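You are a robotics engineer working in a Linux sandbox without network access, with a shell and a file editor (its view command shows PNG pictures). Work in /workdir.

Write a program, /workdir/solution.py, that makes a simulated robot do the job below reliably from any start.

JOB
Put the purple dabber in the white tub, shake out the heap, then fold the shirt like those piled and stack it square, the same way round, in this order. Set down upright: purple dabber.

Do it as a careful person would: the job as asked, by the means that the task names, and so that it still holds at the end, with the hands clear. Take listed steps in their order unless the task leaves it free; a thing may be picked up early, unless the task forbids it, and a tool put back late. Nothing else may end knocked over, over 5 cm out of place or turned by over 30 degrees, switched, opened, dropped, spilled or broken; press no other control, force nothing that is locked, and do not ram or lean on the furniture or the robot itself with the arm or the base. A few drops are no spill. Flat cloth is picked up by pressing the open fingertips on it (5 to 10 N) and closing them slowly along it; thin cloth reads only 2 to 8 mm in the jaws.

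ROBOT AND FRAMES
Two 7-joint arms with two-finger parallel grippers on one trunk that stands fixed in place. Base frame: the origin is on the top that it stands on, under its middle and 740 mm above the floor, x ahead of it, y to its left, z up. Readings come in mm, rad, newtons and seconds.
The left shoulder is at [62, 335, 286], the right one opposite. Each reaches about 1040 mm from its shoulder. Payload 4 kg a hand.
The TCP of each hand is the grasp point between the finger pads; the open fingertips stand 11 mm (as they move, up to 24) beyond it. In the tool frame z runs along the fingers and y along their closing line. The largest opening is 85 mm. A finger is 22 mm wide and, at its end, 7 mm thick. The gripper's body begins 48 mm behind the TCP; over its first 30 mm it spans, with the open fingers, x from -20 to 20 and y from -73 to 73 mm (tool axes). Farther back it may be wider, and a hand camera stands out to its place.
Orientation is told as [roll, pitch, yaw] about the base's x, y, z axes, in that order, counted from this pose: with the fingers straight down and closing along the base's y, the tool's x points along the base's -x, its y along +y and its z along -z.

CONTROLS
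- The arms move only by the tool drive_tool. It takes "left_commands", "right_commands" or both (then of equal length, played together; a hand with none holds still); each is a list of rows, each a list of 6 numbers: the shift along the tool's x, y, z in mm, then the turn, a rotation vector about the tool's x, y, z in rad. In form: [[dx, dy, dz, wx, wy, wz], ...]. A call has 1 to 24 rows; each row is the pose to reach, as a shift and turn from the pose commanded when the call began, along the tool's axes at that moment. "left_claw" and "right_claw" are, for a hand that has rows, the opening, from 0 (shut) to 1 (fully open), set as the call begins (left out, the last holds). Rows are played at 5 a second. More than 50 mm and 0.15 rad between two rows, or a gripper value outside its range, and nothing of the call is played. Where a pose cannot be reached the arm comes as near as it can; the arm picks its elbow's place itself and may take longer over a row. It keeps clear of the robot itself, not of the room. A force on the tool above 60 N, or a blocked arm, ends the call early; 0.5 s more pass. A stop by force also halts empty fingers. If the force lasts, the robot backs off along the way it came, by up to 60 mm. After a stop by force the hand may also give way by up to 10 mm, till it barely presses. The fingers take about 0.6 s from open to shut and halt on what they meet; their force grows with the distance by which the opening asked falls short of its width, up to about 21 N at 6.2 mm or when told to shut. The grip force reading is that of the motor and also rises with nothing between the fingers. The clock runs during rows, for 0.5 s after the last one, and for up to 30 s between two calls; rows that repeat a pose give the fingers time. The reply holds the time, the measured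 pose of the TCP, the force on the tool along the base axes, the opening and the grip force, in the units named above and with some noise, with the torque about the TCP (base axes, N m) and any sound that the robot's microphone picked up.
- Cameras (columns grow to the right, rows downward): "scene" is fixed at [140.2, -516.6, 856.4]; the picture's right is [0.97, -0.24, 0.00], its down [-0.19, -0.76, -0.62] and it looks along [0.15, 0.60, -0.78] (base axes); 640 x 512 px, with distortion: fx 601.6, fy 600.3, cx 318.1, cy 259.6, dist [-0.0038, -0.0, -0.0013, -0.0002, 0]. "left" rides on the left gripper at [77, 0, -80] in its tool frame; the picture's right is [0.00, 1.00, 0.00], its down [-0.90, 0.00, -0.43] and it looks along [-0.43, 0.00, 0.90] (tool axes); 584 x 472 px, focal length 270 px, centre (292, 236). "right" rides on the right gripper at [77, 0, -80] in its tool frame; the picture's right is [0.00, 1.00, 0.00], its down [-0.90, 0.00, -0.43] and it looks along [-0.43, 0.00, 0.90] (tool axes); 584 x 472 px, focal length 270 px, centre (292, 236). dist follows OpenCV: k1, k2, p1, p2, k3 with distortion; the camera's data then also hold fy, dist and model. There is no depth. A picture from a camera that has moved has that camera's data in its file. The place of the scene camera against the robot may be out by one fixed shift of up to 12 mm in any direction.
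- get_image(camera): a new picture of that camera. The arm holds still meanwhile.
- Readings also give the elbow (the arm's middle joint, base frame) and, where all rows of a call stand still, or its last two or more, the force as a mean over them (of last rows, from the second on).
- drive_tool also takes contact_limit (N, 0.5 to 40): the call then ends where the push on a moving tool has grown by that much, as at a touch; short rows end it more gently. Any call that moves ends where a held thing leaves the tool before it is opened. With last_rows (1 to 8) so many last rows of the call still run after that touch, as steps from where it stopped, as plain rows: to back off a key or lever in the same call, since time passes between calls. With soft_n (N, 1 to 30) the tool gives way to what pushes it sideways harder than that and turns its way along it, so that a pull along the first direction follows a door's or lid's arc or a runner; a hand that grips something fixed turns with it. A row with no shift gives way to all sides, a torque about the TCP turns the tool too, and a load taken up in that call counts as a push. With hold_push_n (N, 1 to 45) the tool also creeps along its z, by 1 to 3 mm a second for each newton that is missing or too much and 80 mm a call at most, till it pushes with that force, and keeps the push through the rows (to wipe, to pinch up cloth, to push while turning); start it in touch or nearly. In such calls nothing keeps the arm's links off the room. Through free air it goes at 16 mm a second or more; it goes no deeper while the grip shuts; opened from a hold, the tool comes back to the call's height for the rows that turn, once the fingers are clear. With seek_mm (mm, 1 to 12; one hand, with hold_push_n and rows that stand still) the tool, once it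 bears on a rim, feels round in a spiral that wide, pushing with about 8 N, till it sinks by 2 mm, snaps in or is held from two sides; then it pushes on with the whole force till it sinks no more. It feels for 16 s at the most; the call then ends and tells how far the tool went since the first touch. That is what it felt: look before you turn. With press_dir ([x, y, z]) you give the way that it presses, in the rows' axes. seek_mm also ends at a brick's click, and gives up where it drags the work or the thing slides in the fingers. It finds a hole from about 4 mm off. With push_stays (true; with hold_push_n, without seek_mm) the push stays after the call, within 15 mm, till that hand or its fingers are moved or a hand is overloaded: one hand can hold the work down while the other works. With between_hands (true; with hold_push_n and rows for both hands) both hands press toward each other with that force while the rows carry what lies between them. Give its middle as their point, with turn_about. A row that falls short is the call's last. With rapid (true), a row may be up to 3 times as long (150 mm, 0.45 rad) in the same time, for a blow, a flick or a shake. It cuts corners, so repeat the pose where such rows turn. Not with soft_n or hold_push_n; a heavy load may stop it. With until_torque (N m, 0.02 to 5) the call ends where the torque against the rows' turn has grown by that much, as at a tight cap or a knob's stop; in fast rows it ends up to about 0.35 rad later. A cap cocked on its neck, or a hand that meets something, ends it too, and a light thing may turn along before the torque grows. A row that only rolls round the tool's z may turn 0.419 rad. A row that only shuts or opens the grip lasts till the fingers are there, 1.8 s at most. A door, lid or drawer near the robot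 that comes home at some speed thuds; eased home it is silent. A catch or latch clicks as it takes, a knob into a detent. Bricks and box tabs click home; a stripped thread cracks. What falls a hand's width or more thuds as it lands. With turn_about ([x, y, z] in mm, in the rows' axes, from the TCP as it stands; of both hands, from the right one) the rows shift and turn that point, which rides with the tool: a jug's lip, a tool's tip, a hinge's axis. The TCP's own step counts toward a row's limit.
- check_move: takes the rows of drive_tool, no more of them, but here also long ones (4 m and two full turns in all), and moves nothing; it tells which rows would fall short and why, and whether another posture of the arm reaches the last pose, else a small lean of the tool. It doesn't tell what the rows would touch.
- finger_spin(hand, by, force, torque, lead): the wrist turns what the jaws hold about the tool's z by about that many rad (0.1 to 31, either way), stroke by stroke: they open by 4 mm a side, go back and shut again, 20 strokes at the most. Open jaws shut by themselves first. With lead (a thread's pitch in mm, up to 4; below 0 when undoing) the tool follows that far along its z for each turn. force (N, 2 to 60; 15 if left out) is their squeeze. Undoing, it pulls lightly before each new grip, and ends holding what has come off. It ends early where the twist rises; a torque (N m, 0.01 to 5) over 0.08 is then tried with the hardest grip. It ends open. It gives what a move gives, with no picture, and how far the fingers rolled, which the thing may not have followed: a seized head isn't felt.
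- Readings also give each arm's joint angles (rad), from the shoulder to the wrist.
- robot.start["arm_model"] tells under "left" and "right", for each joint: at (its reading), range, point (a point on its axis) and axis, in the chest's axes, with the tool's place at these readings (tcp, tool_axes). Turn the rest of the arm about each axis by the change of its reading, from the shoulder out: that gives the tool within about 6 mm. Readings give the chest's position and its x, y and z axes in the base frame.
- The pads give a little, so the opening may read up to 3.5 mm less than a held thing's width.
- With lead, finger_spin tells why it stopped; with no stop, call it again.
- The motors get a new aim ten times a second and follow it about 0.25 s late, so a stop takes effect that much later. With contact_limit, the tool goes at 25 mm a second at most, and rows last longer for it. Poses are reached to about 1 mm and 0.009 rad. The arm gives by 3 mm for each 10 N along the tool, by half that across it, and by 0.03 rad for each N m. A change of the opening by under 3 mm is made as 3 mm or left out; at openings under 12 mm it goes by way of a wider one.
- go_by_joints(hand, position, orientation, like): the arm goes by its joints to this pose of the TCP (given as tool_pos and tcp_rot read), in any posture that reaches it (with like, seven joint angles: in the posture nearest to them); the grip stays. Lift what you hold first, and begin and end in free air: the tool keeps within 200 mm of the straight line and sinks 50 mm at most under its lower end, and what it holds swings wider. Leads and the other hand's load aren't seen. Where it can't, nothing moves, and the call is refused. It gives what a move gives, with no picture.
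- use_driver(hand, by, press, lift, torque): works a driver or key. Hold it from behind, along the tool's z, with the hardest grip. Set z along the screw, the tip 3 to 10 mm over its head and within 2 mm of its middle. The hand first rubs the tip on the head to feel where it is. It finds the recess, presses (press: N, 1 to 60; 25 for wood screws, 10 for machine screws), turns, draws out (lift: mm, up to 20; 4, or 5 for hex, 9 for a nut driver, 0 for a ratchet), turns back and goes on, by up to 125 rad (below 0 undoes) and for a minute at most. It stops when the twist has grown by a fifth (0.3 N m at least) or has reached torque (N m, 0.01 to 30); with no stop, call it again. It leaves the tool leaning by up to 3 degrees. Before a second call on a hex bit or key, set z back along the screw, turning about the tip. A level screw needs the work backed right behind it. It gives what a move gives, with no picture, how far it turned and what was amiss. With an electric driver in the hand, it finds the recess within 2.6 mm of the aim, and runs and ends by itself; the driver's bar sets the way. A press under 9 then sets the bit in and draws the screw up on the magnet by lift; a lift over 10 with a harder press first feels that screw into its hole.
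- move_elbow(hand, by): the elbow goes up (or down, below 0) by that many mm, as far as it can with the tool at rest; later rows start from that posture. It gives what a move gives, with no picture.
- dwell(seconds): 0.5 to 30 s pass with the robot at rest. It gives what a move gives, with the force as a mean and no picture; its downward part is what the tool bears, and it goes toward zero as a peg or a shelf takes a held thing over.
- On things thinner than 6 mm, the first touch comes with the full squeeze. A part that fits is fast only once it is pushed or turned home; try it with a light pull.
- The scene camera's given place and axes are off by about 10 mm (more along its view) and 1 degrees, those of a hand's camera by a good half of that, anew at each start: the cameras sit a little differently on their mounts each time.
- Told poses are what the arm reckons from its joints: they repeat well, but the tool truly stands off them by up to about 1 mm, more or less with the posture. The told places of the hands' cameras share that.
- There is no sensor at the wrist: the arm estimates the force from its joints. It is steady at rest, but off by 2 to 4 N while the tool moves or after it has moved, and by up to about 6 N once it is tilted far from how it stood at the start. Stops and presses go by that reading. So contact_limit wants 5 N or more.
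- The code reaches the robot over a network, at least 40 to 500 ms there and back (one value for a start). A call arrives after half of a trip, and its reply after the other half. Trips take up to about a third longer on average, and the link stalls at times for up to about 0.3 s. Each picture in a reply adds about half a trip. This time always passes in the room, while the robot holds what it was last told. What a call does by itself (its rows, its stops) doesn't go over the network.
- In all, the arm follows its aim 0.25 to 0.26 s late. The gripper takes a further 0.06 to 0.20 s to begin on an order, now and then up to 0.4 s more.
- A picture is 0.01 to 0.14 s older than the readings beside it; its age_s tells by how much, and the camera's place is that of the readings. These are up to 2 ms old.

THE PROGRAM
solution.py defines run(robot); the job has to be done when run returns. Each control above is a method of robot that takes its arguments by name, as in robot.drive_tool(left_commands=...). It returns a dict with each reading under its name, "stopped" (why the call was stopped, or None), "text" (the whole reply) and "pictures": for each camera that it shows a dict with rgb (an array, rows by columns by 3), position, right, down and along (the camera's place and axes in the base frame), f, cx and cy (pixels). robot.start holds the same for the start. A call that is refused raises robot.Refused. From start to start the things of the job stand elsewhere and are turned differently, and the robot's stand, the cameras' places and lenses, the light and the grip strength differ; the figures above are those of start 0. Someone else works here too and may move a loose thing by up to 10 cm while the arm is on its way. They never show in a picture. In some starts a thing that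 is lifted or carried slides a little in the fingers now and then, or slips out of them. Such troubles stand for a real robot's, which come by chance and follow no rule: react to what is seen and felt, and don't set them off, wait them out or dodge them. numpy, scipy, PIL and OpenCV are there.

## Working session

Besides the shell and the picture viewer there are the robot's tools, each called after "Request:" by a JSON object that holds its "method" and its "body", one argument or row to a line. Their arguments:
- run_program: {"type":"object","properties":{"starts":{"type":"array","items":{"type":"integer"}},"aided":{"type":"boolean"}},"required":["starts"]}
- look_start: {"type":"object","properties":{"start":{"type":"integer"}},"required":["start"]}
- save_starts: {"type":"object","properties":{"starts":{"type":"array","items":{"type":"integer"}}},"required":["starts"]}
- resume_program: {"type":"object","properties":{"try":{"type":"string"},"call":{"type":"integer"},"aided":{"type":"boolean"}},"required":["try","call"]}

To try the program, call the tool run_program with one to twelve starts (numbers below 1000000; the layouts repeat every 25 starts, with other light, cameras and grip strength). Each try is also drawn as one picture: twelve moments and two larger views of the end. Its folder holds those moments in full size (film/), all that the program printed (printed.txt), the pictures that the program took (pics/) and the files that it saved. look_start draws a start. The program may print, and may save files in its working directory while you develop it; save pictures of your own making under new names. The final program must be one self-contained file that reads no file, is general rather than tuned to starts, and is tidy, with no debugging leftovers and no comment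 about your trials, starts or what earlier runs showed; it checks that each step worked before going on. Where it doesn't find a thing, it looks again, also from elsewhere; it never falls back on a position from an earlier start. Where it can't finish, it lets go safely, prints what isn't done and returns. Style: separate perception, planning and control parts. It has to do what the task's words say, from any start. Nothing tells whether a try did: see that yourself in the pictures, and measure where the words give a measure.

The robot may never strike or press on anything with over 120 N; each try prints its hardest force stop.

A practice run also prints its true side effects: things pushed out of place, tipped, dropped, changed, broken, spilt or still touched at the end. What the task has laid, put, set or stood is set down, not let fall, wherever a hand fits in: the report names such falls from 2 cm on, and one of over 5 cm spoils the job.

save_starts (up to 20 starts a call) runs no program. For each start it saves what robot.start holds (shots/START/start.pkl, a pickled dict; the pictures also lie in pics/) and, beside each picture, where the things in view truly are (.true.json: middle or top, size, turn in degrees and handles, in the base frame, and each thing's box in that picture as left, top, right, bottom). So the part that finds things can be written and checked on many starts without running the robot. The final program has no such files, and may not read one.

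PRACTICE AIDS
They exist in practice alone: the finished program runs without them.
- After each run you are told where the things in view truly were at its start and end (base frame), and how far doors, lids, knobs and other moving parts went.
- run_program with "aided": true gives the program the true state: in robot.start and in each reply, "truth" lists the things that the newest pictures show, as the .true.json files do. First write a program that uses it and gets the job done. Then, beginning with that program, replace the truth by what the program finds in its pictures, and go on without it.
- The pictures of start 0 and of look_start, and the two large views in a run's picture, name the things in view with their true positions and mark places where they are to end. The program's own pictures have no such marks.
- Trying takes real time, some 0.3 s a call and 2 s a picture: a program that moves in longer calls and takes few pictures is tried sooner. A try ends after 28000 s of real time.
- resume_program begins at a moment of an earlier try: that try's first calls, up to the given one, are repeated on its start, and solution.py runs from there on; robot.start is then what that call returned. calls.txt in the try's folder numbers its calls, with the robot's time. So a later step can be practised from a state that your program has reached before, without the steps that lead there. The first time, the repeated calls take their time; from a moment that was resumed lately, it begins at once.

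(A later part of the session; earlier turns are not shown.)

```bash
cd /workdir; cat src/c_plan.py
```

```text
# ----------------------------------------------------------------------------
# Planning
# ----------------------------------------------------------------------------
# A station is a pair of poses, left and right. Its give says how far each pose may be changed
# to suit the arms: in x, y, z, heading, lean across the jaws and lean along the jaws.

FIXED = np.zeros(6)
PINCHING = vec(0, 0, 0, 6, 12, 2)
CARRYING = vec(0, 0, 0, 15, 15, 15)
TRAVELLING = vec(40, 40, 0, 30, 20, 20)
SMOOTHNESS = vec(30, 30, 30, 10, 7, 7)
TRAVEL_HEIGHT = 140.0
SIGHT_ANGLE = 10.5
HOME = np.array([pose((400, y), 396, 0) for y in (300, -300)])


@dataclass
class Scene:
    """What is known to stand round the shirt; the caution is extra room to keep between the arms."""
    table: Block = None
    tub: Block = None
    other_dabber: Block = None
    pile: Block = None
    caution: float = 28.0

    @property
    def tray(self):
        return self.pile and Block(self.pile.frame, tuple(side + 2 * TRAY_BORDER for side in self.pile.size), self.pile.top)

    @property
    def blocks(self):
        return [block for block in (self.tub, self.other_dabber, self.tray) if block]


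def faults(stations, scene):
    """For each station, how far the arms are out of reach, crossed, or too near anything, in several ways."""
    postures = [Posture(hand, stations[..., k, :]) for k, hand in enumerate(HANDS)]
    spheres = [posture.spheres() for posture in postures]
    apart = np.minimum.reduce([sphere_gap(*spheres), sphere_gap(spheres[0], column("right")), sphere_gap(spheres[1], column("left"))])
    excess = [scene.caution - apart, (stations[..., 1, 1] - stations[..., 0, 1] - 40) / 6]
    for posture, (centres, radii) in zip(postures, spheres):
        body, size = centres[..., 1:len(HAND_SPHERES), :], radii[1:len(HAND_SPHERES)]
        room = body[..., 2]
        for block in scene.blocks:
            room = np.minimum(room, np.hypot(np.maximum(block.distance(body), 0), np.maximum(body[..., 2] - block.top, 0)))
        excess += [WRIST_REACH[0] - posture.span, posture.span - WRIST_REACH[1], 4 * (posture.bend - WRIST_BEND),
                   4 * (np.abs(posture.roll) - WRIST_ROLL), -body_gap(posture.hand, centres, radii), (size - room).max(-1),
                   (REAR_LIMIT - posture.rearmost_elbow()) / 2]
    return np.logaddexp(0, np.stack(excess, -1) / 3)


def strain(stations, scene):
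    return (faults(stations, scene) ** 2).sum(-1)


def settle(wish, give, scene, chained=True):
    """Change wished stations, within their give, till they suit the arms. Returns them and their cost."""
    count = len(wish)
    turn = np.tile(np.eye(6), (count, 2, 1, 1))
    turn[..., 4:, 4:] = np.stack([np.moveaxis(unit(wish[..., 3] + side), 0, -1) for side in (0, 90)], -2)
    moves = np.zeros((count, 12, 2, 6))
    moves[:, :6, 0], moves[:, 6:, 1] = np.moveaxis(turn * np.broadcast_to(give, wish.shape)[..., None], 1, 0)
    change = linalg.block_diag(*(moves / SMOOTHNESS).reshape(count, 12, 12).transpose(0, 2, 1))
    steps = (change[12:] - change[:-12]) * chained
    stiffness = np.eye(12 * count) + steps.T @ steps
    nudges = 0.02 * np.concatenate([np.zeros((count, 1, 2, 6)), moves], 1)
    x, best = np.zeros(12 * count), (np.inf, wish)
    for _ in range(16):
        stations = wish + np.einsum("nv,nvhp->nhp", x.reshape(count, 12), moves)
        found = faults(stations[:, None] + nudges, scene)
        cost = x @ stiffness @ x + (found[:, 0] ** 2).sum()
        best = min(best, (cost, stations), key=lambda item: item[0])
        slopes = (found[:, 1:] - found[:, :1]) / 0.02
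        step = linalg.solve(stiffness + linalg.block_diag(*(slopes @ slopes.transpose(0, 2, 1))),
                            stiffness @ x + np.einsum("nvf,nf->nv", slopes, found[:, 0]).ravel(), assume_a="pos")
        if np.abs(step).max() < 0.02:
            break
        x -= 0.7 * np.clip(step, -1, 1)
    return best[1], best[0]


def blend(points, spacing):
    """Rows between given ones, so that no column changes by more than its spacing; without the first row."""
    rows = []
    for a, b in zip(points[:-1], points[1:]):
        count = max(1, int(np.ceil((np.abs(b - a) / spacing).max())))
        rows += list(np.linspace(a, b, count + 1)[1:])
    return np.array(rows)


def lifted(station, z):
    """The station with both hands at least this high."""
    station = np.array(station)
    station[..., 2] = np.maximum(station[..., 2], z)
    return station


def plan_rise(now, z, scene):
    return settle(np.array([now, lifted(now, z)]), np.array([FIXED, CARRYING])[:, None], scene)[0][1:]


def plan_travel(start, goal, scene):
    """A way for both hands through free air: straight, or else one after the other, or round by their homes."""
    first, last = lifted(start, TRAVEL_HEIGHT), lifted(goal, TRAVEL_HEIGHT)
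    detours = [[np.array([last[0], first[1]])], [np.array([first[0], last[1]])]]
    detours += [[np.where(np.arange(2)[:, None] == k, HOME, end) for end in (first, last)] for k in (0, 1)]
    options = []
    for detour in ([], *detours):
        way = blend([start, first, *detour, last, goal], vec(70, 70, 150, 35, 15, 15))
        give = np.tile(TRAVELLING, (len(way) + 1, 2, 1))
        give[0], give[1], give[-2], give[-1] = FIXED, CARRYING, CARRYING, FIXED
        stations, cost = settle(np.concatenate([start[None], way]), give, scene)
        options.append((cost + len(way), stations[1:]))
        halfway = np.linspace(stations[:-1], stations[1:], 3)
        if faults(halfway, scene).max() < faults(np.array([start, goal]), scene).max() + 2.5:
            return stations[1:]
    return min(options, key=lambda option: option[0])[1]


def resting_pose(hand, work, heading):
    """Where a hand waits while the other one is busy at a given place."""
    side = 1 if hand == "left" else -1
    place = vec(400, side * np.clip(side * work[1] + 380, -50, 750))
    arm = bearing(place - SHOULDER[hand][:2])
    return pose(place, 200, np.clip(heading, arm - 120, arm + 120))


def alone(hand, poses, now, work):
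    """Stations with one hand at these poses and the other one out of its way."""
    k = HANDS.index(hand)
    stations = np.zeros(np.shape(poses)[:-1] + (2, 6))
    stations[..., k, :], stations[..., 1 - k, :] = poses, resting_pose(HANDS[1 - k], work, now[1 - k, 3])
    return stations


def turning_cost(stations, now):
    return (((stations[..., 3] - now[:, 3]) / 90) ** 2).sum(-1)


def plan_look(now, target, z, distance, headings, scene):
    """The hand and the station for a picture of a place from above, in the middle of what the fingers leave free."""
    sight = vec(-np.sin(np.radians(SIGHT_ANGLE)), 0, np.cos(np.radians(SIGHT_ANGLE)))
    options = []
    for hand in HANDS:
        toward = unit(bearing(SHOULDER[hand][:2] - target))
        choices = [(heading + turns, slant) for heading in headings for turns in (-360, 0, 360) for slant in range(-15, 46, 5)]
        poses = np.array([pose((0, 0), 0, heading, slant * toward - SIGHT_ANGLE * unit(heading)) for heading, slant in choices])
        tcp, axes = tool_frames(poses)
        poses[:, :3] = at_height(target, z) - tcp - axes @ (CAMERA_IN_TOOL + distance * sight)
        stations = alone(hand, poses, now, target)
        costs = strain(stations, scene) + (np.array(choices)[:, 1] / 8) ** 2 + turning_cost(stations, now)
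        options.append((costs.min(), hand, stations[costs.argmin()]))
    return min(options, key=lambda option: option[0])[1:]


# The dabber

KNOB_GRIP_HEIGHT, KNOB_HEIGHT, KNOB_OPENING, ENDS_OPENING = 25.0, 44.0, 48.0, 66.0


@dataclass
class Transfer:
    """The poses at which one hand takes the dabber and sets it down, and how far its jaws are open for that."""
    take: np.ndarray
    put: np.ndarray
    opening: float = KNOB_OPENING
    cost: float = 0.0


def crowding(transfer, scene):
    """A cost for open fingers that would come down on the tub's wall or on another thing."""
    corners = vec(FINGER_WIDTH / 2, transfer.opening / 2 + 5) * list(itertools.product((-1, 1), repeat=2))
    tips = Frame(transfer.take[:2], transfer.take[3]).world(corners)
    inside = scene.tub.distance(transfer.take) < 0
    room = np.min([-3 - block.distance(tips) if inside and block is scene.tub else block.distance(tips) for block in scene.blocks], 0)
    return (np.maximum(0, 5 - room) ** 2).sum() / 3


def best_transfer(now, transfers, scene):
    """The hand and the transfer that suit the arms best."""
    takes, puts = np.array([(transfer.take, transfer.put) for transfer in transfers]).swapaxes(0, 1)
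    costs = vec(*[transfer.cost + crowding(transfer, scene) for transfer in transfers]) + ((puts[:, 3] - takes[:, 3]) / 90) ** 2
    options = []
    for k, hand in enumerate(HANDS):
        cost = costs + ((takes[:, 3] - now[k, 3]) / 90) ** 2
        for poses in (takes, lifted(takes, TRAVEL_HEIGHT), lifted((takes + puts) / 2, 60), lifted(puts, TRAVEL_HEIGHT), puts):
            cost = cost + strain(alone(hand, poses, now, poses[0, :2]), scene)
        options.append((cost.min(), hand, transfers[cost.argmin()]))
    return min(options, key=lambda option: option[0])[1:]


def plan_into_tub(now, dabber, scene):
    """Move the standing dabber into the tub, away from the one that is there and with room for the jaws."""
    goal, away = scene.tub.place, scene.tub.frame.heading
    if scene.other_dabber:
        away = bearing(goal - scene.other_dabber.place)
        goal = goal + np.clip(56 - length(goal - scene.other_dabber.place), 0, 26) * unit(away)
    floor = TUB_FLOOR * (scene.tub.distance(dabber.place) < 0)
    choices = itertools.product(range(-270, 271, 15), away + np.arange(-360, 361, 180), range(-30, 31, 10))
    return best_transfer(now, [
        Transfer(pose(dabber.place, KNOB_GRIP_HEIGHT + floor, first, lean * unit(first)),
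                 pose(goal, KNOB_GRIP_HEIGHT + TUB_FLOOR, last, lean * unit(last)), cost=(lean / 10) ** 2)
        for first, last, lean in choices], scene)


def plan_righting(now, dabber, goal, scene):
    """Take the lying dabber by its knob and stand it at the goal; where the hand has no room to lean, lay it there."""
    def cramped(place, lying):
        return min(block.distance(place + 50 * unit(lying)) for block in scene.blocks) < 45

    floor, axis = TUB_FLOOR * (scene.tub.distance(dabber.place) < 0), unit(dabber.lying)
    to_knob, transfers = KNOB_HEIGHT - DABBER_HEIGHT / 2, []
    for heading, swing in itertools.product(dabber.lying + np.arange(-540, 541, 180), range(-180, 181, 30)):
        for along, turn, opening in ((to_knob, 0, KNOB_OPENING), (-12, 0, KNOB_OPENING), (0, 90, ENDS_OPENING)):
            transfers.append(Transfer(pose(dabber.place + along * axis, floor + 2, heading + turn),
                                      pose(goal + along * unit(dabber.lying + swing), 2, heading + turn + swing),
                                      opening, 12 + 3 * (along < to_knob) + 20 * cramped(goal, dabber.lying + swing)))
        for lean in () if cramped(dabber.place, dabber.lying) else (44, 55):
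            low = FINGER_WIDTH / 2 * np.sin(np.radians(lean))
            transfers.append(Transfer(pose(dabber.place + (to_knob - low) * axis, 2 + low, heading, lean * axis),
                                      pose(goal, KNOB_HEIGHT - low, heading + swing, (lean - 90 - LYING_DROOP) * unit(dabber.lying + swing))))
    return best_transfer(now, transfers, scene)


def plan_low_way(take, put, upright, blocks):
    """Poses from taking to just over the place of setting down, no higher than the things in the way call for."""
    way = np.vstack([take, blend([take, put], vec(30, 30, 30, 15, 8, 8))])
    beside, above = (32, 10) if upright else (60, 35)
    tops = np.max([np.where(block.distance(way) < beside, block.top, 0) for block in blocks], 0)
    way[:, 2] += ndimage.maximum_filter1d(tops, 3) + above
    return way


# The shirt

HANG_HEIGHT, SLEEVE_SPAN, HEAP_SLACK, HEM_INSET = 500.0, 455.0, 180.0, 20.0
HEM_SPAN = HEM_WIDTH - 2 * HEM_INSET + 3
PAT_OPENING = 30.0
# Outlines that must lie on the free table, from the hem toward the collar.
SHORT_LAY = [(a, t) for a in np.linspace(25, 325, 9) for t in (-175, -90, 0, 90, 175)]
FLAT_LAY = ([(a, t) for a in np.linspace(0, 400, 11) for t in (-160, -80, 0, 80, 160)]
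            + [(a, t) for a in (260, 320, 380) for t in (-200, 200)] + [(435, t) for t in (-70, 0, 70)])
HALF_LAY = [(a, t * half) for a, half in ((0, 165), (60, 165), (120, 200), (180, 200), (225, 150), (250, 70)) for t in (-1, -0.5, 0, 0.5, 1)]
ACROSS_THE_FRONT = [side + turn for side in (-90, 90) for turn in range(-30, 31, 10)]


@dataclass
class Pinch:
    """A place on the cloth and the direction in which the jaws close on it."""
    place: np.ndarray
    jaws: float


def bar(middle, z, facing, span, lean=0.0):
    """Two hands that hold an edge of cloth between them, as [x, y, z, facing, span, lean].

    The facing is across the edge. The lean tips the bodies of both hands that way.
    """
    return vec(middle[0], middle[1], z, facing, span, lean)


def bar_between(port, starboard):
    """The bar between two pinches, with the first on the left of its facing."""
    line = port.place - starboard.place
    return bar((port.place + starboard.place) / 2, 0, bearing(line) - 90, length(line))


@dataclass
class Hold:
    """Whether the left hand is on the left of a bar's facing (1) or on its right (-1), and how the hands are turned."""
    side: int
    turns: np.ndarray

    def line(self, facing):
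        """The direction from the right hand to the left one; it is never that of crossed arms, -90."""
        return 90 + wrap(facing + 90 * self.side - 90)

    def stations(self, bars):
        """Stations along a row of bars, from the first one on."""
        bars = np.array(bars)
        bars[:, 3] = self.line(bars[:, 3])
        bars = np.vstack([bars[:1], *([blend(bars, vec(70, 70, 90, 20, 120, 20))] if len(bars) > 1 else [])])
        return np.array([[pose((x, y) + end * span / 2 * unit(line), z, line + turn, lean * unit(line - 90 * self.side))
                          for end, turn in zip((1, -1), self.turns)] for x, y, z, line, span, lean in bars])


def plan_hold(now, port, starboard, bars, scene):
    """The best way for the two hands to take two pinches and follow the bars: hold, first station and cost."""
    bars = [bar_between(port, starboard), *bars]
    options = []
    for side in (1, -1):
        line = Hold(side, np.zeros(2)).line(bars[0][3])
        first = vec(*[wrap(pinch.jaws + 90 - line) for pinch in (port, starboard)[::side]])
        for extra in itertools.product((-360, -180, 0, 180), repeat=2):
            hold = Hold(side, first + extra)
            wish = np.array([hold.stations([b])[0] for b in bars])
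            rolls = np.abs([Posture(hand, wish[:, k]).roll for k, hand in enumerate(HANDS)])
            crossed = (wish[:, 1, 1] - wish[:, 0, 1]).max() > 150
            if rolls[:, 0].max() < WRIST_ROLL + 15 and rolls.max() < WRIST_ROLL + 70 and not crossed:
                give = np.array([PINCHING] + [CARRYING] * (len(bars) - 1))[:, None]
                stations, cost = settle(wish, give, scene, chained=False)
                options.append((hold, stations[0], cost + 0.3 * turning_cost(wish[0], now)))
    return min(options, key=lambda option: option[2], default=(None, None, np.inf))


def plan_carry(now, hold, bars, scene):
    """Stations from the present one, which is at the first bar, along the other bars."""
    wish = hold.stations(bars)
    wish[..., 3:] += (now - wish[0])[:, 3:] * (0.7 ** np.arange(len(wish)))[:, None, None]
    give = np.tile(CARRYING, (len(wish), 2, 1))
    give[0] = FIXED
    return settle(wish, give, scene)[0][1:]


def standing_on(station, z, opening):
    """The station at which the lowest edges of the fingertips, at this opening, are at a given height."""
    station = np.array(station)
    lean = np.radians(station[:, 4:])
    across = np.abs((lean * unit(station[:, 3]).T).sum(-1))
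    drawn_in = finger_reach(0.0) - finger_reach(opening)
    station[:, :2] -= drawn_in * lean
    station[:, 2] = z + FINGER_WIDTH / 2 * np.sin(across) - drawn_in * np.cos(length(lean))
    return station


def free_room(places, scene):
    """How far places on the table are from where cloth may not lie."""
    return np.minimum.reduce([scene.tub.distance(places) - 15, scene.tray.distance(places) + 12,
                              10 - scene.table.distance(places), length(places) - 70, places[..., 0] - 30,
                              *[length(places - SHOULDER[hand][:2]) - 70 for hand in HANDS]])


def free_places(scene, footprint, headings, worked):
    """Frames at which a footprint lies clear of everything and the worked places are in easy reach, with their costs."""
    places = grid((-200, 900), (-1300, 1300), 10)
    room = free_room(places, scene)
    origins = grid((50, 620), (-700, 701), 10).reshape(-1, 2)
    options = []
    for heading in headings:
        axes = Frame(vec(0, 0), heading).axes
        covered = (origins[:, None] + np.array(footprint) @ axes - places[0, 0]) / 10
        clear = ndimage.map_coordinates(room, [covered[..., 0], covered[..., 1]], order=1, mode="nearest").min(1)
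        hands = origins[:, None] + np.array(worked) @ axes
        far = np.maximum(*[length(hands - SHOULDER[hand][:2]) for hand in HANDS])
        cost = (np.maximum(0, 35 - clear) / 7) ** 2 + ((np.maximum(0, far - 560) / 70) ** 2).sum(1)
        cost += ((np.maximum(0, 230 - hands[..., 0]) / 90) ** 2).sum(1)
        options.append((cost.min(), Frame(origins[cost.argmin()], heading)))
    return sorted(options, key=lambda option: option[0])


@dataclass
class Hang:
    """How to take the shirt, the bars up to where it hangs, and where it is to be laid."""
    cost: float
    hold: Hold
    station: np.ndarray
    way: list
    place: Frame


def pinch_height(pinch, scene):
    """The height of what lies under a pinch, or None if the fingers have no even ground there."""
    if scene.pile.distance(pinch.place) < -3:
        return scene.pile.top
    tips = pinch.place + np.outer((-26, 0, 26), unit(pinch.jaws))
    room = min(scene.tub.distance(tips).min(), scene.tray.distance(tips).min(), -scene.table.distance(pinch.place))
    return 0.0 if room > 12 else None


def corner_pinch(corner, scene):
    """A pinch as near to a corner as the fingers find even ground, or None."""
    pinches = (Pinch(corner.place - inset * unit(corner.outward), corner.outward + 90) for inset in (13, 25, 40, 55))
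    return next((pinch for pinch in pinches if pinch_height(pinch, scene) is not None), None)


def corner_pinches(outline, released, scene):
    """Pinches on two corners of a crumpled shirt, the left one first.

    Sharp corners that lie a side's length apart are likely to be neighbours on the shirt.
    Those at the places where the hands last let go have been tried.
    """
    def cost(pair):
        tried = sum((length(released - corner.place) < RELEASE_DRIFT).any() for corner in pair)
        return abs(length(pair[0].place - pair[1].place) - 340) + 150 * sum(corner.angle > 122 for corner in pair) + 50 * tried ** 2

    corners = [corner for corner in outline.corners(24, 170) if corner_pinch(corner, scene)]
    if len(corners) < 2:
        raise Unfinished("the shirt lies where the hands cannot pinch it")
    pair = min(itertools.combinations(corners, 2), key=cost)
    return sorted((corner_pinch(corner, scene) for corner in pair), key=lambda pinch: -pinch.place[1])


def hem_pinches(frame, width):
    """Pinches on both corners of the hem, such that their bar faces away from the shirt."""
    return [Pinch(frame.world((0.85 * HEM_INSET, side * (width / 2 - 0.85 * HEM_INSET))), frame.heading - 45 * side)
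            for side in (-1, 1)]


def short_lay(place, span):
    """Bars that hang a shirt by two corners over a place and lay its lower part out behind them."""
    narrow = min(span, 300)
    return [bar(place.world((a, 0)), z, place.heading, width, lean) for a, z, width, lean in (
        (20, HANG_HEIGHT - 20, span, 0), (20, 365, span, 0), (110, 250, span, 0), (235, 140, (span + narrow) / 2, 0),
        (285, 55, narrow, 10))]


def cheapest(places, plan):
    """The best of the plans for some places, which come with their own costs, the lowest first."""
    best = None
    for cost, place in places:
        if best is None or cost < best.cost:
            option = plan(place)
            option.cost = cost + option.cost / 3
            best = option if best is None or option.cost < best.cost else best
    return best


def awkwardness(place, scene):
    """A cost for a high hang with one hand behind the other, and for the turn that is left to do before stacking.

    The shirt is best picked up for stacking with its collar away from the pile.
    """
    ready = scene.pile.frame.heading - 90 * np.sign(scene.pile.place[1])
    return 15 * np.sin(np.radians(place.heading)) ** 2 + (wrap(place.heading - ready) / 40) ** 2


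def plan_corner_hang(now, pinches, slack, scene):
    """Take the shirt by two corners, which have some slack between them, and lay it toward the facing of their bar.

    Without slack, the hands come a little nearer to each other as they lift.
    """
    start = bar_between(*pinches)
    spans = start[4] * (1 if slack else 0.92) + slack * vec(1 / 9, 1 / 2, 1)

    def plan(place):
        lay = short_lay(place, SLEEVE_SPAN)
        way = [start, bar(start[:2], 130, start[3], spans[0]),
               bar((2 * start[:2] + lay[0][:2]) / 3, HANG_HEIGHT - 40, start[3], spans[1]), short_lay(place, spans[2])[0]]
        hold, station, effort = plan_hold(now, *pinches, way[2:] + lay[:1] + lay[-2:], scene)
        effort += plan_hold(now, *hem_pinches(Frame(place.world((60, 0)), place.heading), HEM_WIDTH), [], scene)[2]
        return Hang(effort + awkwardness(place, scene), hold, station, way, place)

    headings = 15 * np.round(start[3] / 15) + np.arange(-90, 91, 15)
    return cheapest(free_places(scene, SHORT_LAY, headings, [(60, 0), (285, 0)]), plan)


def flat_lay(place, span=HEM_SPAN):
    """Bars that hang a shirt by its hem and lay it out flat from the collar on."""
    return [bar(place.world((a, 0)), z, place.heading + 180, span, lean) for a, z, lean in (
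        (412, HANG_HEIGHT + 20, 0), (412, 420, 0), (272, 235, 0), (142, 105, 5), (22, 20, 10))]


def plan_hem_hang(now, pinches, turn_over, scene):
    """Take the shirt by its hem and lay it flat, either side up, where the hands can take it again at its waist."""
    inward = -unit(bar_between(*pinches)[3])
    pinches = pinches[::-1] if turn_over else pinches
    start = bar_between(*pinches)
    span = min(start[4], HEM_SPAN)

    def plan(place):
        lay = flat_lay(place, span)
        way = [start, *[bar(start[:2] + back * inward, z, start[3], span) for back, z in ((30, 60), (170, HANG_HEIGHT))], lay[0]]
        hold, station, effort = plan_hold(now, *pinches, way[2:] + lay[2::2], scene)
        effort += plan_hold(now, *waist_pinches(place, SHIRT_LENGTH / 2, (-HEM_WIDTH / 2, HEM_WIDTH / 2)), [], scene)[2]
        return Hang(effort + awkwardness(place, scene), hold, station, way, place)

    return cheapest(free_places(scene, FLAT_LAY, range(-180, 180, 10), [(20, 0), (200, 0), (410, 0)]), plan)


def plan_put_down(now, hand, scene):
    """Stations at which one hand lifts the shirt clear and draws it out on the free table."""
    k = HANDS.index(hand)
    options = []
    for cost, place in free_places(scene, FLAT_LAY, ACROSS_THE_FRONT, [(20, 0), (410, 0)])[:4]:
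        way = [now[k], lifted(now[k], HANG_HEIGHT + 60)]
        for along, z in ((400, HANG_HEIGHT + 60), (400, 480), (30, 30)):
            spot = place.world((along, 0))
            way.append(pose(spot, z, bearing(spot - SHOULDER[hand][:2])))
        wish = np.array([now, *[alone(hand, row, now, row) for row in way[1:]]])
        wish = np.concatenate([now[None], blend(wish, vec(70, 70, 90, 25, 15, 15))])
        give = np.tile(TRAVELLING, (len(wish), 2, 1))
        give[0] = FIXED
        stations, effort = settle(wish, give, scene)
        options.append((cost + effort / 10, stations[1:], place))
    return min(options, key=lambda option: option[0])[1:]


def waist_pinches(shirt, line, sides):
    return [Pinch(shirt.world((line, across)), shirt.heading) for across in (sides[0] + 22, sides[1] - 22)]


def plan_half_fold(now, pinches, scene):
    """Lift the flat shirt by its waist, so that it hangs folded, and lay it, turned toward the pile, with its lower half underneath."""
    start = bar_between(*pinches)
    span = start[4] + 3
    lift = [bar(start[:2] - back * unit(start[3]), z, start[3], span) for back, z in ((10, 25), (180, 210), (170, 290))]

    def plan(place):
        lay = [bar(place.world((along, 0)), z, place.heading + 180, span, lean) for along, z, lean in (
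            (238, 290, 0), (238, 232, 0), (143, 125, 10), (63, 50, 22), (20, 20, 25), (-3, 16, 25))]
        hold, station, effort = plan_hold(now, *pinches, [lift[-1], lay[0], lay[-1]], scene)
        return Hang(effort + plan_stack(now, place, scene).cost, hold, station, [start, *lift, *lay], place)

    return cheapest(free_places(scene, HALF_LAY, range(-180, 180, 15), [(0, -135), (0, 135), (238, -135), (238, 135)]), plan)


def plan_stack(now, half, scene):
    """Lift the halved shirt by the line of one side fold and drape it on the pile.

    The far sleeve and side land first, and are covered on the way back; the near ones swing under by their weight.
    The stiff end with the half fold bends wider than the collar end, so it is laid farther out.
    """
    pile, options = scene.pile, []
    top = Frame(pile.frame.world((pile.size[0] / 2, 0)), pile.frame.heading + 180)
    for side in (1, -1):
        pinches = [Pinch(half.world((along, side * pile.size[1] / 2)), half.heading + 90) for along in (20, 162)][::side]
        start = bar_between(*pinches)
        goal, facing, span = top.world((99, side * pile.size[1] / 2)), top.heading + 90 * side, start[4] + 3
        lift = [bar(start[:2] + out * unit(start[3]), z, start[3], span) for out, z in ((-10, 25), (-200, 220), (-170, 360))]
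        drape = [bar(goal + out * unit(facing), pile.top + z, facing + side * skew, span, lean) for out, z, skew, lean in (
            (-67, 315, 5, 0), (-121, 262, 5, 0), (-156, 225, 5, 0), (-216, 175, 5, 0), (-168, 150, 3, 0), (-125, 115, 0, 5),
            (-50, 45, 0, 20), (-12, 18, 0, 25))]
        hold, station, cost = plan_hold(now, *pinches, [lift[-1], drape[0], drape[3], drape[-1]], scene)
        options.append(Hang(cost, hold, station, [start, *lift, *drape], top))
    return min(options, key=lambda option: option.cost)


def plan_pats(now, packet, scene):
    """Stations at which the fingertips press the bulge out of the folded shirt, next to its fold."""
    station = plan_hold(now, *[Pinch(packet.world((20, across)), packet.heading) for across in (-70, 70)], [], scene)[1]
    if station is None:
        return []
    return [standing_on(station + pose(along * unit(packet.heading), 0, 0), scene.pile.top + z, PAT_OPENING)
            for along in (0, 50) for z in (75, 30, 6, 6, 30, 75)]
```

```bash
cd /workdir; cat src/d_act.py src/e_job.py; cat dev/log.py
```

```text
# ----------------------------------------------------------------------------
# Control
# ----------------------------------------------------------------------------

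TAUT_PULL = 3.0
NEAR_THE_PINCH = vec(200, 200, 200, 30, 30, 30)


class Interrupted(Exception):
    """A move did not go as planned; the step has to be looked at again."""


class Rig:
    """The two arms and their cameras."""

    def __init__(self, robot, scene):
        self.robot, self.scene, self.readings = robot, scene, robot.start
        self.now = self.pinched = self.measured()
        self.openings = np.full(2, FULL_OPENING)
        self.pad_pictures = {hand: [] for hand in HANDS}
        self.shifts = dict.fromkeys(HANDS, np.zeros(3))

    def measured(self):
        frames = [(vec(*self.readings[hand + "_tool_pos"]),
                   Rotation.from_euler("xyz", self.readings[hand + "_tcp_rot"]).as_matrix() @ TOOL_AT_ZERO) for hand in HANDS]
        return np.array([pose_of(hand, *frame) for hand, frame in zip(HANDS, frames)])

    def widths(self):
        return vec(*[self.readings[hand + "_grip_width"] for hand in HANDS])

    def holding(self):
        return (self.openings == 0) & (self.widths() > 0.6)

    def pull(self):
        """How hard the cloth between the hands draws them together, in newtons."""
        left, right = (vec(*self.readings[hand + "_force"])[:2] for hand in HANDS)
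        return (right - left) @ unit(bearing(self.now[0] - self.now[1])) / 2

    # Keeping the arms in the posture that the plans count on

    def swing_to(self, k, goal):
        """Bring one arm by its joints to a pose, with the elbow up."""
        posture = Posture(HANDS[k], goal)
        try:
            self.readings = self.robot.go_by_joints(
                hand=HANDS[k], position=posture.tcp.tolist(), like=posture.joints(),
                orientation=Rotation.from_matrix(posture.axes @ TOOL_AT_ZERO).as_euler("xyz").tolist())
        except self.robot.Refused as refusal:
            raise Interrupted(refusal)
        self.now = np.where(np.arange(2)[:, None] == k, self.measured(), self.now)

    def go_home(self):
        """Bring both arms to where they overlook the table; one may have to make way for the other."""
        away = [0, 1]
        for k in away * 2:
            with suppress(Interrupted):
                if k in away:
                    self.rise(TRAVEL_HEIGHT * (np.arange(2) == k))
                    self.swing_to(k, HOME[k])
                    away.remove(k)

    def raise_elbows(self):
        for hand, row in zip(HANDS, self.now):
            astray = Posture(hand, row).elbow - self.readings[hand + "_elbow"]
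            if length(astray) > 65:
                self.readings = self.robot.move_elbow(hand=hand, by=float(max(astray[2], 0) + 10))

    def unwind(self):
        """Set the joints of an arm right that has wound itself up; its hand must be empty."""
        for k, hand in enumerate(HANDS):
            astray = np.abs(vec(*Posture(hand, self.now[k]).joints()) - self.readings[hand + "_joint angles"])
            if np.degrees(astray[:3].max()) > 45 and self.now[k, 2] > TRAVEL_HEIGHT - 5:
                with suppress(Interrupted):
                    self.swing_to(k, self.now[k])

    # Moving

    def rows_to(self, stations, step):
        """Stations at the spacing of the robot's rows."""
        rows, stations = [], np.concatenate([self.now[None], stations])
        for a, b in zip(stations[:-1], stations[1:]):
            turn = np.radians(np.abs(b[:, 3] - a[:, 3]) + length(b[:, 4:] - a[:, 4:]))
            count = max(1, np.ceil(length(b[:, :3] - a[:, :3]).max() / step), np.ceil(turn.max() / 0.135))
            rows += list(np.linspace(a, b, int(count) + 1)[1:])
        return np.array(rows)

    def drive(self, stations, opening=None, step=45.0, **options):
        """Move both hands through stations. With a contact limit, returns whether they met something."""
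        rows = self.rows_to(stations, step)
        if opening is not None:
            self.openings = np.broadcast_to(opening, 2).astype(float)
            options.update({hand + "_claw": float(width / FULL_OPENING) for hand, width in zip(HANDS, self.openings)})
        for part in np.array_split(rows, (len(rows) + 23) // 24):
            (places, axes), (place, frame) = tool_frames(part), tool_frames(self.now)
            for k, hand in enumerate(HANDS):
                turns = Rotation.from_matrix(frame[k].T @ axes[:, k]).as_rotvec()
                options[hand + "_commands"] = np.c_[(places[:, k] - place[k]) @ frame[k], turns].tolist()
            self.readings = self.robot.drive_tool(**options)
            stopped, text, measured = self.readings["stopped"], self.readings["text"], self.measured()
            if stopped and "contact_limit" in options and "left the tool" not in stopped:
                way = np.linspace(np.concatenate([self.now[None], part[:-1]]), part, 40).reshape(-1, 2, 6)
                self.now = way[length(way[..., :3] - measured[:, :3]).argmin(0), [0, 1]]
                return True
            missed = np.abs(measured - part[-1]).max() > 20
            self.now = measured if stopped or missed or "out of reach" in text else part[-1]
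            self.scene.caution = min(self.scene.caution + 10 * ("other arm" in text), 50)
            if stopped or missed:
                raise Interrupted(stopped or "an arm fell short of its pose")
        return False

    def follow(self, stations, opening=None, step=45.0):
        """Drive a long way in parts, and bring the elbows back up after each."""
        for part in np.array_split(stations, (len(stations) + 4) // 5):
            self.drive(part, opening, step)
            self.raise_elbows()

    def set_jaws(self, opening):
        self.drive([self.now], opening)

    def rise(self, z):
        if (self.now[:, 2] < z - 5).any():
            self.drive(plan_rise(self.now, z, self.scene))

    def travel(self, goal, opening):
        """Move the empty hands to a station; where they are held up, start again from home."""
        for tries_left in (2, 1, 0):
            try:
                self.unwind()
                return self.follow(plan_travel(self.now, goal, self.scene), opening)
            except Interrupted:
                if not tries_left:
                    raise
                self.go_home()

    # Looking

    def picture(self, hand):
        picture = self.robot.get_image(camera=hand)["pictures"][hand]
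        if len(self.pad_pictures[hand]) < 4 and self.widths()[HANDS.index(hand)] > FULL_OPENING - 1:
            self.pad_pictures[hand].append(picture)
            self.shifts[hand] = camera_shift(self.pad_pictures[hand])
        other = 1 - HANDS.index(hand)
        parts = [*map(column, HANDS), (MAST_SPHERES[:, :3], MAST_SPHERES[:, 3]), Posture(HANDS[other], self.now[other]).spheres()]
        return View(picture, self.shifts[hand], parts)

    def look(self, target, z, distance, headings):
        """A view of a place from above, with empty hands."""
        hand, station = plan_look(self.now, target, z, distance, headings, self.scene)
        self.travel(station, FULL_OPENING)
        return self.picture(hand)

    # Handling cloth

    def pinch(self, station, opening, thickness=0.0):
        """Press the open fingertips of both hands on the cloth and shut them."""
        if station is None:
            raise Interrupted("the hands cannot take the shirt there")
        z = thickness + vec(*[pinch_height(Pinch(row[:2], row[3] + 90), self.scene) or 0 for row in station])
        self.travel(standing_on(station, z + 90, opening), opening)
        for deeper in (0, 1.5):
            self.drive([standing_on(station, z + height, opening) for height in (15, -deeper)], opening)
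            self.set_jaws(0)
            if self.holding().all():
                self.pinched = self.now
                return
            self.set_jaws(opening)
        raise Interrupted("a pinch took no cloth")

    def carry(self, hold, bars, step=45.0):
        """Move the pinched cloth along bars."""
        self.follow(plan_carry(self.now, hold, bars, self.scene), step=step)
        self.check_hold()

    def check_hold(self):
        if not self.holding().all():
            raise Interrupted("the cloth slipped out of a hand")

    def stretch(self, hold, start, widest):
        """Draw the hands apart from a bar, step by step, till the cloth is taut. Returns the span to keep."""
        if widest > start[4] + 3:
            wider = plan_carry(self.now, hold, [start, bar(start[:2], start[2], start[3], widest)], self.scene)
            for station in self.rows_to(wider, 7):
                if self.pull() < TAUT_PULL:
                    self.drive([station])
                    self.check_hold()
        return length(self.now[0, :2] - self.now[1, :2]) - np.clip(5 * (self.pull() - TAUT_PULL), 0, 25)

    def let_go(self, opening):
        """Open the jaws and lift the hands. Returns the places at which they held something."""
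        places = self.now[self.holding(), :2]
        self.set_jaws(np.maximum(opening, self.openings))
        with suppress(Interrupted):
            self.rise(np.clip(self.now[:, 2] + 110, TRAVEL_HEIGHT, TRAVEL_HEIGHT + 40))
        return places


class Job:
    """The steps of the job; each looks before it acts and checks what came of it."""

    def __init__(self, robot):
        self.scene = Scene()
        self.rig = Rig(robot, self.scene)
        self.dabber = self.shirt = self.free_spot = None
        self.released, self.slack = np.empty((0, 2)), HEAP_SLACK

    # Finding things

    def locate(self, name, find, guess, z, distance, headings=range(-180, 180, 30)):
        """Look at a thing from above: where it should be, and failing that all over the table."""
        search = [vec(340, y) for y in (0, -560, 560, -250, 250)]
        aim, sightings = guess, 0
        while aim is not None or search:
            if aim is None:
                thing = find(self.rig.look(search.pop(0), 0, 560, (0,)))
            else:
                thing = find(self.rig.look(aim, z, distance, headings))
                sightings += thing is not None
                if thing and (sightings > 2 or not thing.cut and length(thing.place - aim) < distance / 4):
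                    return thing
                distance = min(distance * 1.15, 620) if thing and thing.cut else distance
            aim = thing and thing.place
        raise Unfinished(f"the {name} was not found")

    def survey(self):
        self.rig.go_home()
        views = [self.rig.picture(hand) for hand in HANDS]
        self.scene.table = find_table(views)

        def first(name, find, z, distance):
            seen = sorted(filter(None, map(find, views)), key=lambda thing: thing.cut)
            return seen[0] if seen else self.locate(name, find, None, z, distance)

        self.scene.pile = first("pile", find_pile, PILE_HEIGHT, 380)
        self.shirt = first("shirt", lambda view: find_shirt(view, 20), 0, 420)
        self.scene.tub = first("tub", find_tub, TUB_HEIGHT, 300)
        self.dabber = first("purple dabber", find_dabber, 25, 260)
        self.free_spot = self.dabber.place
        if self.scene.pile.cut:
            self.see_pile()

    def see_tub(self):
        """Look at the tub and return the view."""
        scene, views = self.scene, []

        def find(view):
            views.append(view)
            return find_tub(view, scene.tub.place) or find_tub(view)

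        scene.tub = self.locate("tub", find, scene.tub.place, TUB_HEIGHT, 280)
        scene.other_dabber = find_in_tub(views[-1], scene.tub)
        return views[-1]

    def see_pile(self):
        pile = self.scene.pile
        headings = wrap(pile.frame.heading + np.arange(0, 360, 90))
        self.scene.pile = self.locate("pile", find_pile, pile.place, PILE_HEIGHT, 310, headings)

    def see_shirt(self, guess, heading, z, distance, turn=90):
        headings = wrap(heading + np.arange(0, 360, turn))
        z += PILE_HEIGHT * (self.scene.pile.distance(guess) < 0)
        self.shirt = self.locate("shirt", lambda view: find_shirt(view, z), guess, z, distance, headings)

    # The dabber

    def put_dabber_in_tub(self):
        """One that has tipped over is first stood up on the table; one that fell into the tub is set down anew."""
        scene, fell = self.scene, False
        for _ in range(8):
            try:
                seen = find_dabber(self.see_tub())
                if seen and seen.lying is None and scene.tub.distance(seen.place) < 3 - DABBER_WIDTH / 2 and not fell:
                    return
                self.dabber = self.locate("purple dabber", find_dabber, (seen or self.dabber).place, 25, 240)
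                if self.dabber.lying is None:
                    self.move_dabber(*plan_into_tub(self.rig.now, self.dabber, scene))
                else:
                    self.move_dabber(*plan_righting(self.rig.now, self.dabber, self.free_spot, scene))
                fell = False
            except Interrupted as trouble:
                log('trouble', trouble)
                fell = "left the tool" in str(trouble)
                self.release_dabber()
        raise Unfinished("the purple dabber does not stand in the tub")

    def release_dabber(self):
        """After a mishap, set down what is still in the jaws and lift the hands."""
        rig = self.rig
        with suppress(Interrupted):
            if rig.holding().any():
                below = rig.now.copy()
                below[rig.holding(), 2] = np.minimum(below[rig.holding(), 2], KNOB_GRIP_HEIGHT - 2)
                rig.drive([below], step=4, contact_limit=6)
        with suppress(Interrupted):
            rig.let_go(max(KNOB_OPENING, (rig.widths() * rig.holding()).max() + 12))

    def dabber_shift(self, view):
        """Make sure that the dabber is still right below the hand, and return by how much it is off.

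        One that lies, or stands by the wall of the tub, shows poorly from there; for it the earlier look stands.
        """
        seen, expected = find_dabber(view), self.dabber
        plain = expected.lying is None and self.scene.tub.distance(expected.place) > 45
        if seen is None or length(seen.place - expected.place) > (8 if plain else 25):
            self.dabber = seen or expected
            raise Interrupted("the dabber is not under the hand")
        return (seen.place - expected.place) * plain

    def move_dabber(self, hand, transfer):
        rig, k, upright = self.rig, HANDS.index(hand), self.dabber.lying is None

        def stations(*poses):
            return [alone(hand, row, rig.now, row) for row in poses]

        def jaws(opening):
            return np.where(np.arange(2) == k, opening, FULL_OPENING)

        def set_down(goal):
            for limit in (6, 12):
                if rig.now[k, 2] > goal[2] + 2:
                    rig.drive(stations(goal - pose((0, 0), 2, 0)), step=4, contact_limit=limit)
            self.dabber = Dabber(goal[:2])
            rig.let_go(jaws(transfer.opening - 4))

        rig.travel(*stations(lifted(transfer.take, DABBER_HEIGHT + 20)), FULL_OPENING)
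        take = transfer.take + pose(self.dabber_shift(rig.picture(hand)), 0, 0)
        rig.set_jaws(jaws(transfer.opening))
        rig.drive(stations(take), step=6, contact_limit=12)
        higher = pose((0, 0), rig.now[k, 2] - take[2], 0)
        if higher[2] > 15:
            raise Interrupted("a finger has come down on something")
        rig.set_jaws(jaws(0))
        if not 12 < rig.widths()[k] < transfer.opening - 8:
            raise Interrupted("the dabber is not in the jaws")
        take, put = take + higher, transfer.put + higher
        way = plan_low_way(take, put, upright, [*self.scene.blocks, self.shirt.block(HEAP_HEIGHT)])
        try:
            rig.drive(stations(*way), step=30)
        finally:
            self.dabber = Dabber(rig.now[k, :2])
        if upright and not shows_tub(rig.picture(hand), self.scene.tub):
            rig.drive(stations(*lifted(way[::-1], way[-1, 2] + 8)), step=30)
            put = take
        set_down(put)

    # The shirt

    def stretch_and_shake(self, hang, widest):
        """Lift the pinched shirt, draw it taut and shake it. Returns the span of the hands."""
        rig, start = self.rig, hang.way[-1]
        rig.carry(hang.hold, hang.way)
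        span = rig.stretch(hang.hold, start, widest)
        bars = [bar(start[:2], start[2] - dip, start[3], span) for dip in (0, 0, 90)]
        high, low = plan_carry(rig.now, hang.hold, bars, self.scene)[[0, -1]]
        rig.drive([low, high, low, high, high], step=140, rapid=True)
        return span

    def hang_by_corners(self, pinches):
        """Lift the shirt by two corners, shake it and lay its lower part out. Returns the frame of the lay."""
        rig = self.rig
        hang = plan_corner_hang(rig.now, pinches, self.slack, self.scene)
        rig.pinch(hang.station, 42)
        self.slack = 0
        rig.carry(hang.hold, short_lay(hang.place, self.stretch_and_shake(hang, SLEEVE_SPAN) - 6))
        self.released = rig.let_go(42)
        self.see_shirt(hang.place.world((180, 0)), hang.place.heading, 3, 500)
        return hang.place

    def hang_by_hem(self, pinches):
        """Lift the shirt by its hem, shake it and lay it flat, turned over if it shows its back. Returns the frame at its hem."""
        rig = self.rig
        hang = plan_hem_hang(rig.now, pinches, self.shirt.area > SPREAD_AREA and self.shirt.roof is None, self.scene)
        rig.pinch(hang.station, 36)
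        self.slack = 0
        rig.carry(hang.hold, flat_lay(hang.place, self.stretch_and_shake(hang, HEM_SPAN)))
        self.released = rig.let_go(42)
        self.see_shirt(hang.place.world((210, 0)), hang.place.heading, 3, 560)
        return along_the_sides(self.shirt, hang.place)

    def put_down(self):
        """After a mishap, get the shirt out of the hands and onto the free table. Returns about where it lies."""
        rig = self.rig
        place = rig.now[:, :2].mean(0) if (rig.openings == 0).any() else self.shirt.place
        with suppress(Interrupted):
            if rig.holding().any() and (np.abs(rig.now - rig.pinched) < NEAR_THE_PINCH).all():
                rig.drive([rig.pinched + pose((0, 0), 15, 0)], step=30)
                place = self.shirt.place
            elif rig.holding().any() and rig.now[:, 2].max() > 70:
                k = int(np.argmax(rig.widths() * rig.holding()))
                rig.set_jaws(np.where(np.arange(2) == k, 0, 42))
                way, lay = plan_put_down(rig.now, HANDS[k], self.scene)
                rig.follow(way)
                place = lay.world((230, 0))
        self.released = rig.let_go(42)
        return place

    def shake_out(self):
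        """Get the shirt to lie flat with its print up; returns the frame at its hem."""
        lay, hem_tries = None, 0
        for _ in range(8):
            hem = find_hem(self.shirt, lay and lay.heading) or (not hem_tries and find_loose_hem(self.shirt, self.released))
            if not hem or hem_tries > 2 or any(pinch_height(pinch, self.scene) is None for pinch in hem_pinches(*hem)):
                lay, hem_tries = self.hang_by_corners(corner_pinches(self.shirt, self.released, self.scene)), 0
                continue
            lay, hem_tries = self.hang_by_hem(hem_pinches(*hem)), hem_tries + 1
            report(self.shirt, lay)
            if lies_flat(self.shirt, lay) and self.shirt.roof is not None:
                return lay
        raise Interrupted("the shirt does not lie flat")

    def fold_in_half(self, shirt):
        """Fold the lower half of the flat shirt under; returns the frame at the fold."""
        rig, wanted = self.rig, self.scene.pile.size[0]
        line = collar_tips(self.shirt, shirt) - wanted + 6
        sides = np.median(self.shirt.sides(shirt, line - np.arange(0, 50, 10.0)), 1)
        fold = plan_half_fold(rig.now, waist_pinches(shirt, line, sides), self.scene)
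        rig.pinch(fold.station, 38)
        rig.carry(fold.hold, fold.way, step=32)
        self.released = rig.let_go(44)
        self.see_pile()
        self.see_shirt(fold.place.world((wanted / 2, 0)), fold.place.heading, 12, 350, 180)
        half = across_the_fold(self.shirt, fold.place)
        report(self.shirt, half)
        if abs(collar_tips(self.shirt, half) - wanted) > 20 or self.shirt.roof is None:
            raise Interrupted("the fold across the shirt is not in its place")
        return half

    def stack(self, half):
        """Fold the sides of the halved shirt under while laying it on the pile."""
        rig, pile = self.rig, self.scene.pile
        fold = plan_stack(rig.now, half, self.scene)
        rig.pinch(fold.station, 40, 1)
        rig.carry(fold.hold, fold.way[:5], step=38)
        rig.carry(fold.hold, fold.way[4:], step=25)
        self.released = rig.let_go(47)
        self.pat(fold.place)
        self.see_shirt(pile.place, pile.frame.heading, 15, 370)
        report(self.shirt, fold.place)
        log('packet_error', packet_error(self.shirt, pile))
        if packet_error(self.shirt, pile) > 0 or self.shirt.roof is None:
            raise Interrupted("the shirt does not lie neatly on the pile")

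    def pat(self, packet):
        pats = plan_pats(self.rig.now, packet, self.scene)
        with suppress(Interrupted):
            if pats:
                self.rig.travel(pats[0], PAT_OPENING)
                self.rig.drive(pats[1:])

    def fold_and_stack(self):
        mishap = None
        for _ in range(5):
            try:
                self.see_shirt(self.put_down() if mishap else self.shirt.place, 0, 8, 520 if mishap else 340)
                return self.stack(self.fold_in_half(self.shake_out()))
            except Interrupted as trouble:
                log('trouble', trouble)
                mishap = trouble
        raise Unfinished(mishap)


def run(robot):
    job = Job(robot)
    steps = [("finding the things", job.survey),
             ("putting the purple dabber in the tub", job.put_dabber_in_tub),
             ("shaking out, folding and stacking the shirt", job.fold_and_stack),
             ("checking that the dabber still stands in the tub", job.put_dabber_in_tub)]
    for done, (_, step) in enumerate(steps):
        try:
            step()
        except (Unfinished, Interrupted, robot.Refused) as trouble:
            print(f"Not done: {'; '.join(name for name, _ in steps[done:])} ({trouble}).")
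            with suppress(Interrupted, robot.Refused):
                if job.rig.holding().any():
                    job.put_down()
            break
    job.rig.go_home()


# ---- development logging ----
import time, json, builtins, traceback
np.set_printoptions(precision=0, suppress=True, linewidth=200)
_LOG = open('log.txt', 'w'); _T = time.time(); _C = time.process_time()
def log(*a):
    _LOG.write(' '.join(map(str, a)) + '\n'); _LOG.flush()
def _dev(rep, h):
    p = pose_of(h, vec(*rep[h + "_tool_pos"]), Rotation.from_euler("xyz", rep[h + "_tcp_rot"]).as_matrix() @ TOOL_AT_ZERO)
    _RAW.write(json.dumps([h] + [list(map(float, rep[h + k])) for k in ('_tool_pos', '_tcp_rot', '_elbow', '_joint angles')]) + '\n'); _RAW.flush()
    return length(Posture(h, p).elbow - rep[h + '_elbow'])
_RAW = open('raw.txt', 'w')
def peek(job): job.rig.robot.get_image(camera='scene')
class _Spy:
    def __init__(s, robot): s.r = robot; s.Refused = robot.Refused; s.n = 0; s.start = robot.start
    def __getattr__(s, name):
        def call(**kw):
            s.n += 1
            rep = getattr(s.r, name)(**kw)
            who = '<'.join(f.name for f in traceback.extract_stack()[-2:-6:-1] if f.name not in ('drive', 'call'))
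            if 'left_tool_pos' in rep:
                g = lambda v: ' '.join(f'{x:.0f}' for x in v)
                extra = [l for l in rep['text'].split('\n') if not l.startswith(('left_', 'right_', 'chest', 'clock', 'left joints', 'right joints'))]
                log(f"#{s.n} {who} t={rep['clock']} ({time.time()-_T:.0f}s cpu {time.process_time()-_C:.0f}) " + ' '.join(
                    f"{h[0].upper()}({g(rep[h+'_tool_pos'])}) w{rep[h+'_grip_width']} F({g(rep[h+'_force'])}) e{_dev(rep, h):.0f}" for h in HANDS), rep['stopped'] or '', extra or '')
            else:
                log(f"#{s.n} {who} {name} {kw}")
                for t in rep.get('truth') or []:
                    if t.get('name', '').startswith('yellow'): log('   truth', {k: v for k, v in t.items() if k not in ('name', 'box')}.__repr__().replace('.0', ''))
            return rep
        return call
_run = run
def run(robot):
    spy = _Spy(robot)
    if 'left_tool_pos' not in robot.start: spy.start = spy.dwell(seconds=0.5)
    try: _run(spy)
    except Exception: log(traceback.format_exc()); builtins.print(traceback.format_exc().splitlines()[-1])
def report(o, frame):
    st = np.arange(10, 450, 30.0); st = st[st < frame.local(o.points)[:, 0].max()]
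    log('frame', frame, 'area', round(o.area), 'cut', o.cut, 'roof', None if o.roof is None else frame.local(o.roof))
    log('   sides', *o.sides(frame, st)); log('   ends', *o.ends(frame, np.arange(-90, 91, 15)))
def _tell(name):
    f = globals()[name]
    def g(*a, **k):
        t = time.process_time(); r = f(*a, **k)
        log(f'  {name} {time.process_time()-t:.1f}s ->', ' '.join(repr(r).split()).replace('np.float64','').replace('array','')[:700] if not isinstance(r, Hang) else f'{r.cost:.1f} {r.hold} {r.place} {r.station.tolist()!r:.0}'); return r
    globals()[name] = g
for _n in ('plan_into_tub', 'plan_righting', 'shows_tub', 'plan_corner_hang', 'plan_hem_hang', 'plan_half_fold', 'find_dabber', 'find_tub', 'find_pile', 'camera_shift'): _tell(_n)
```

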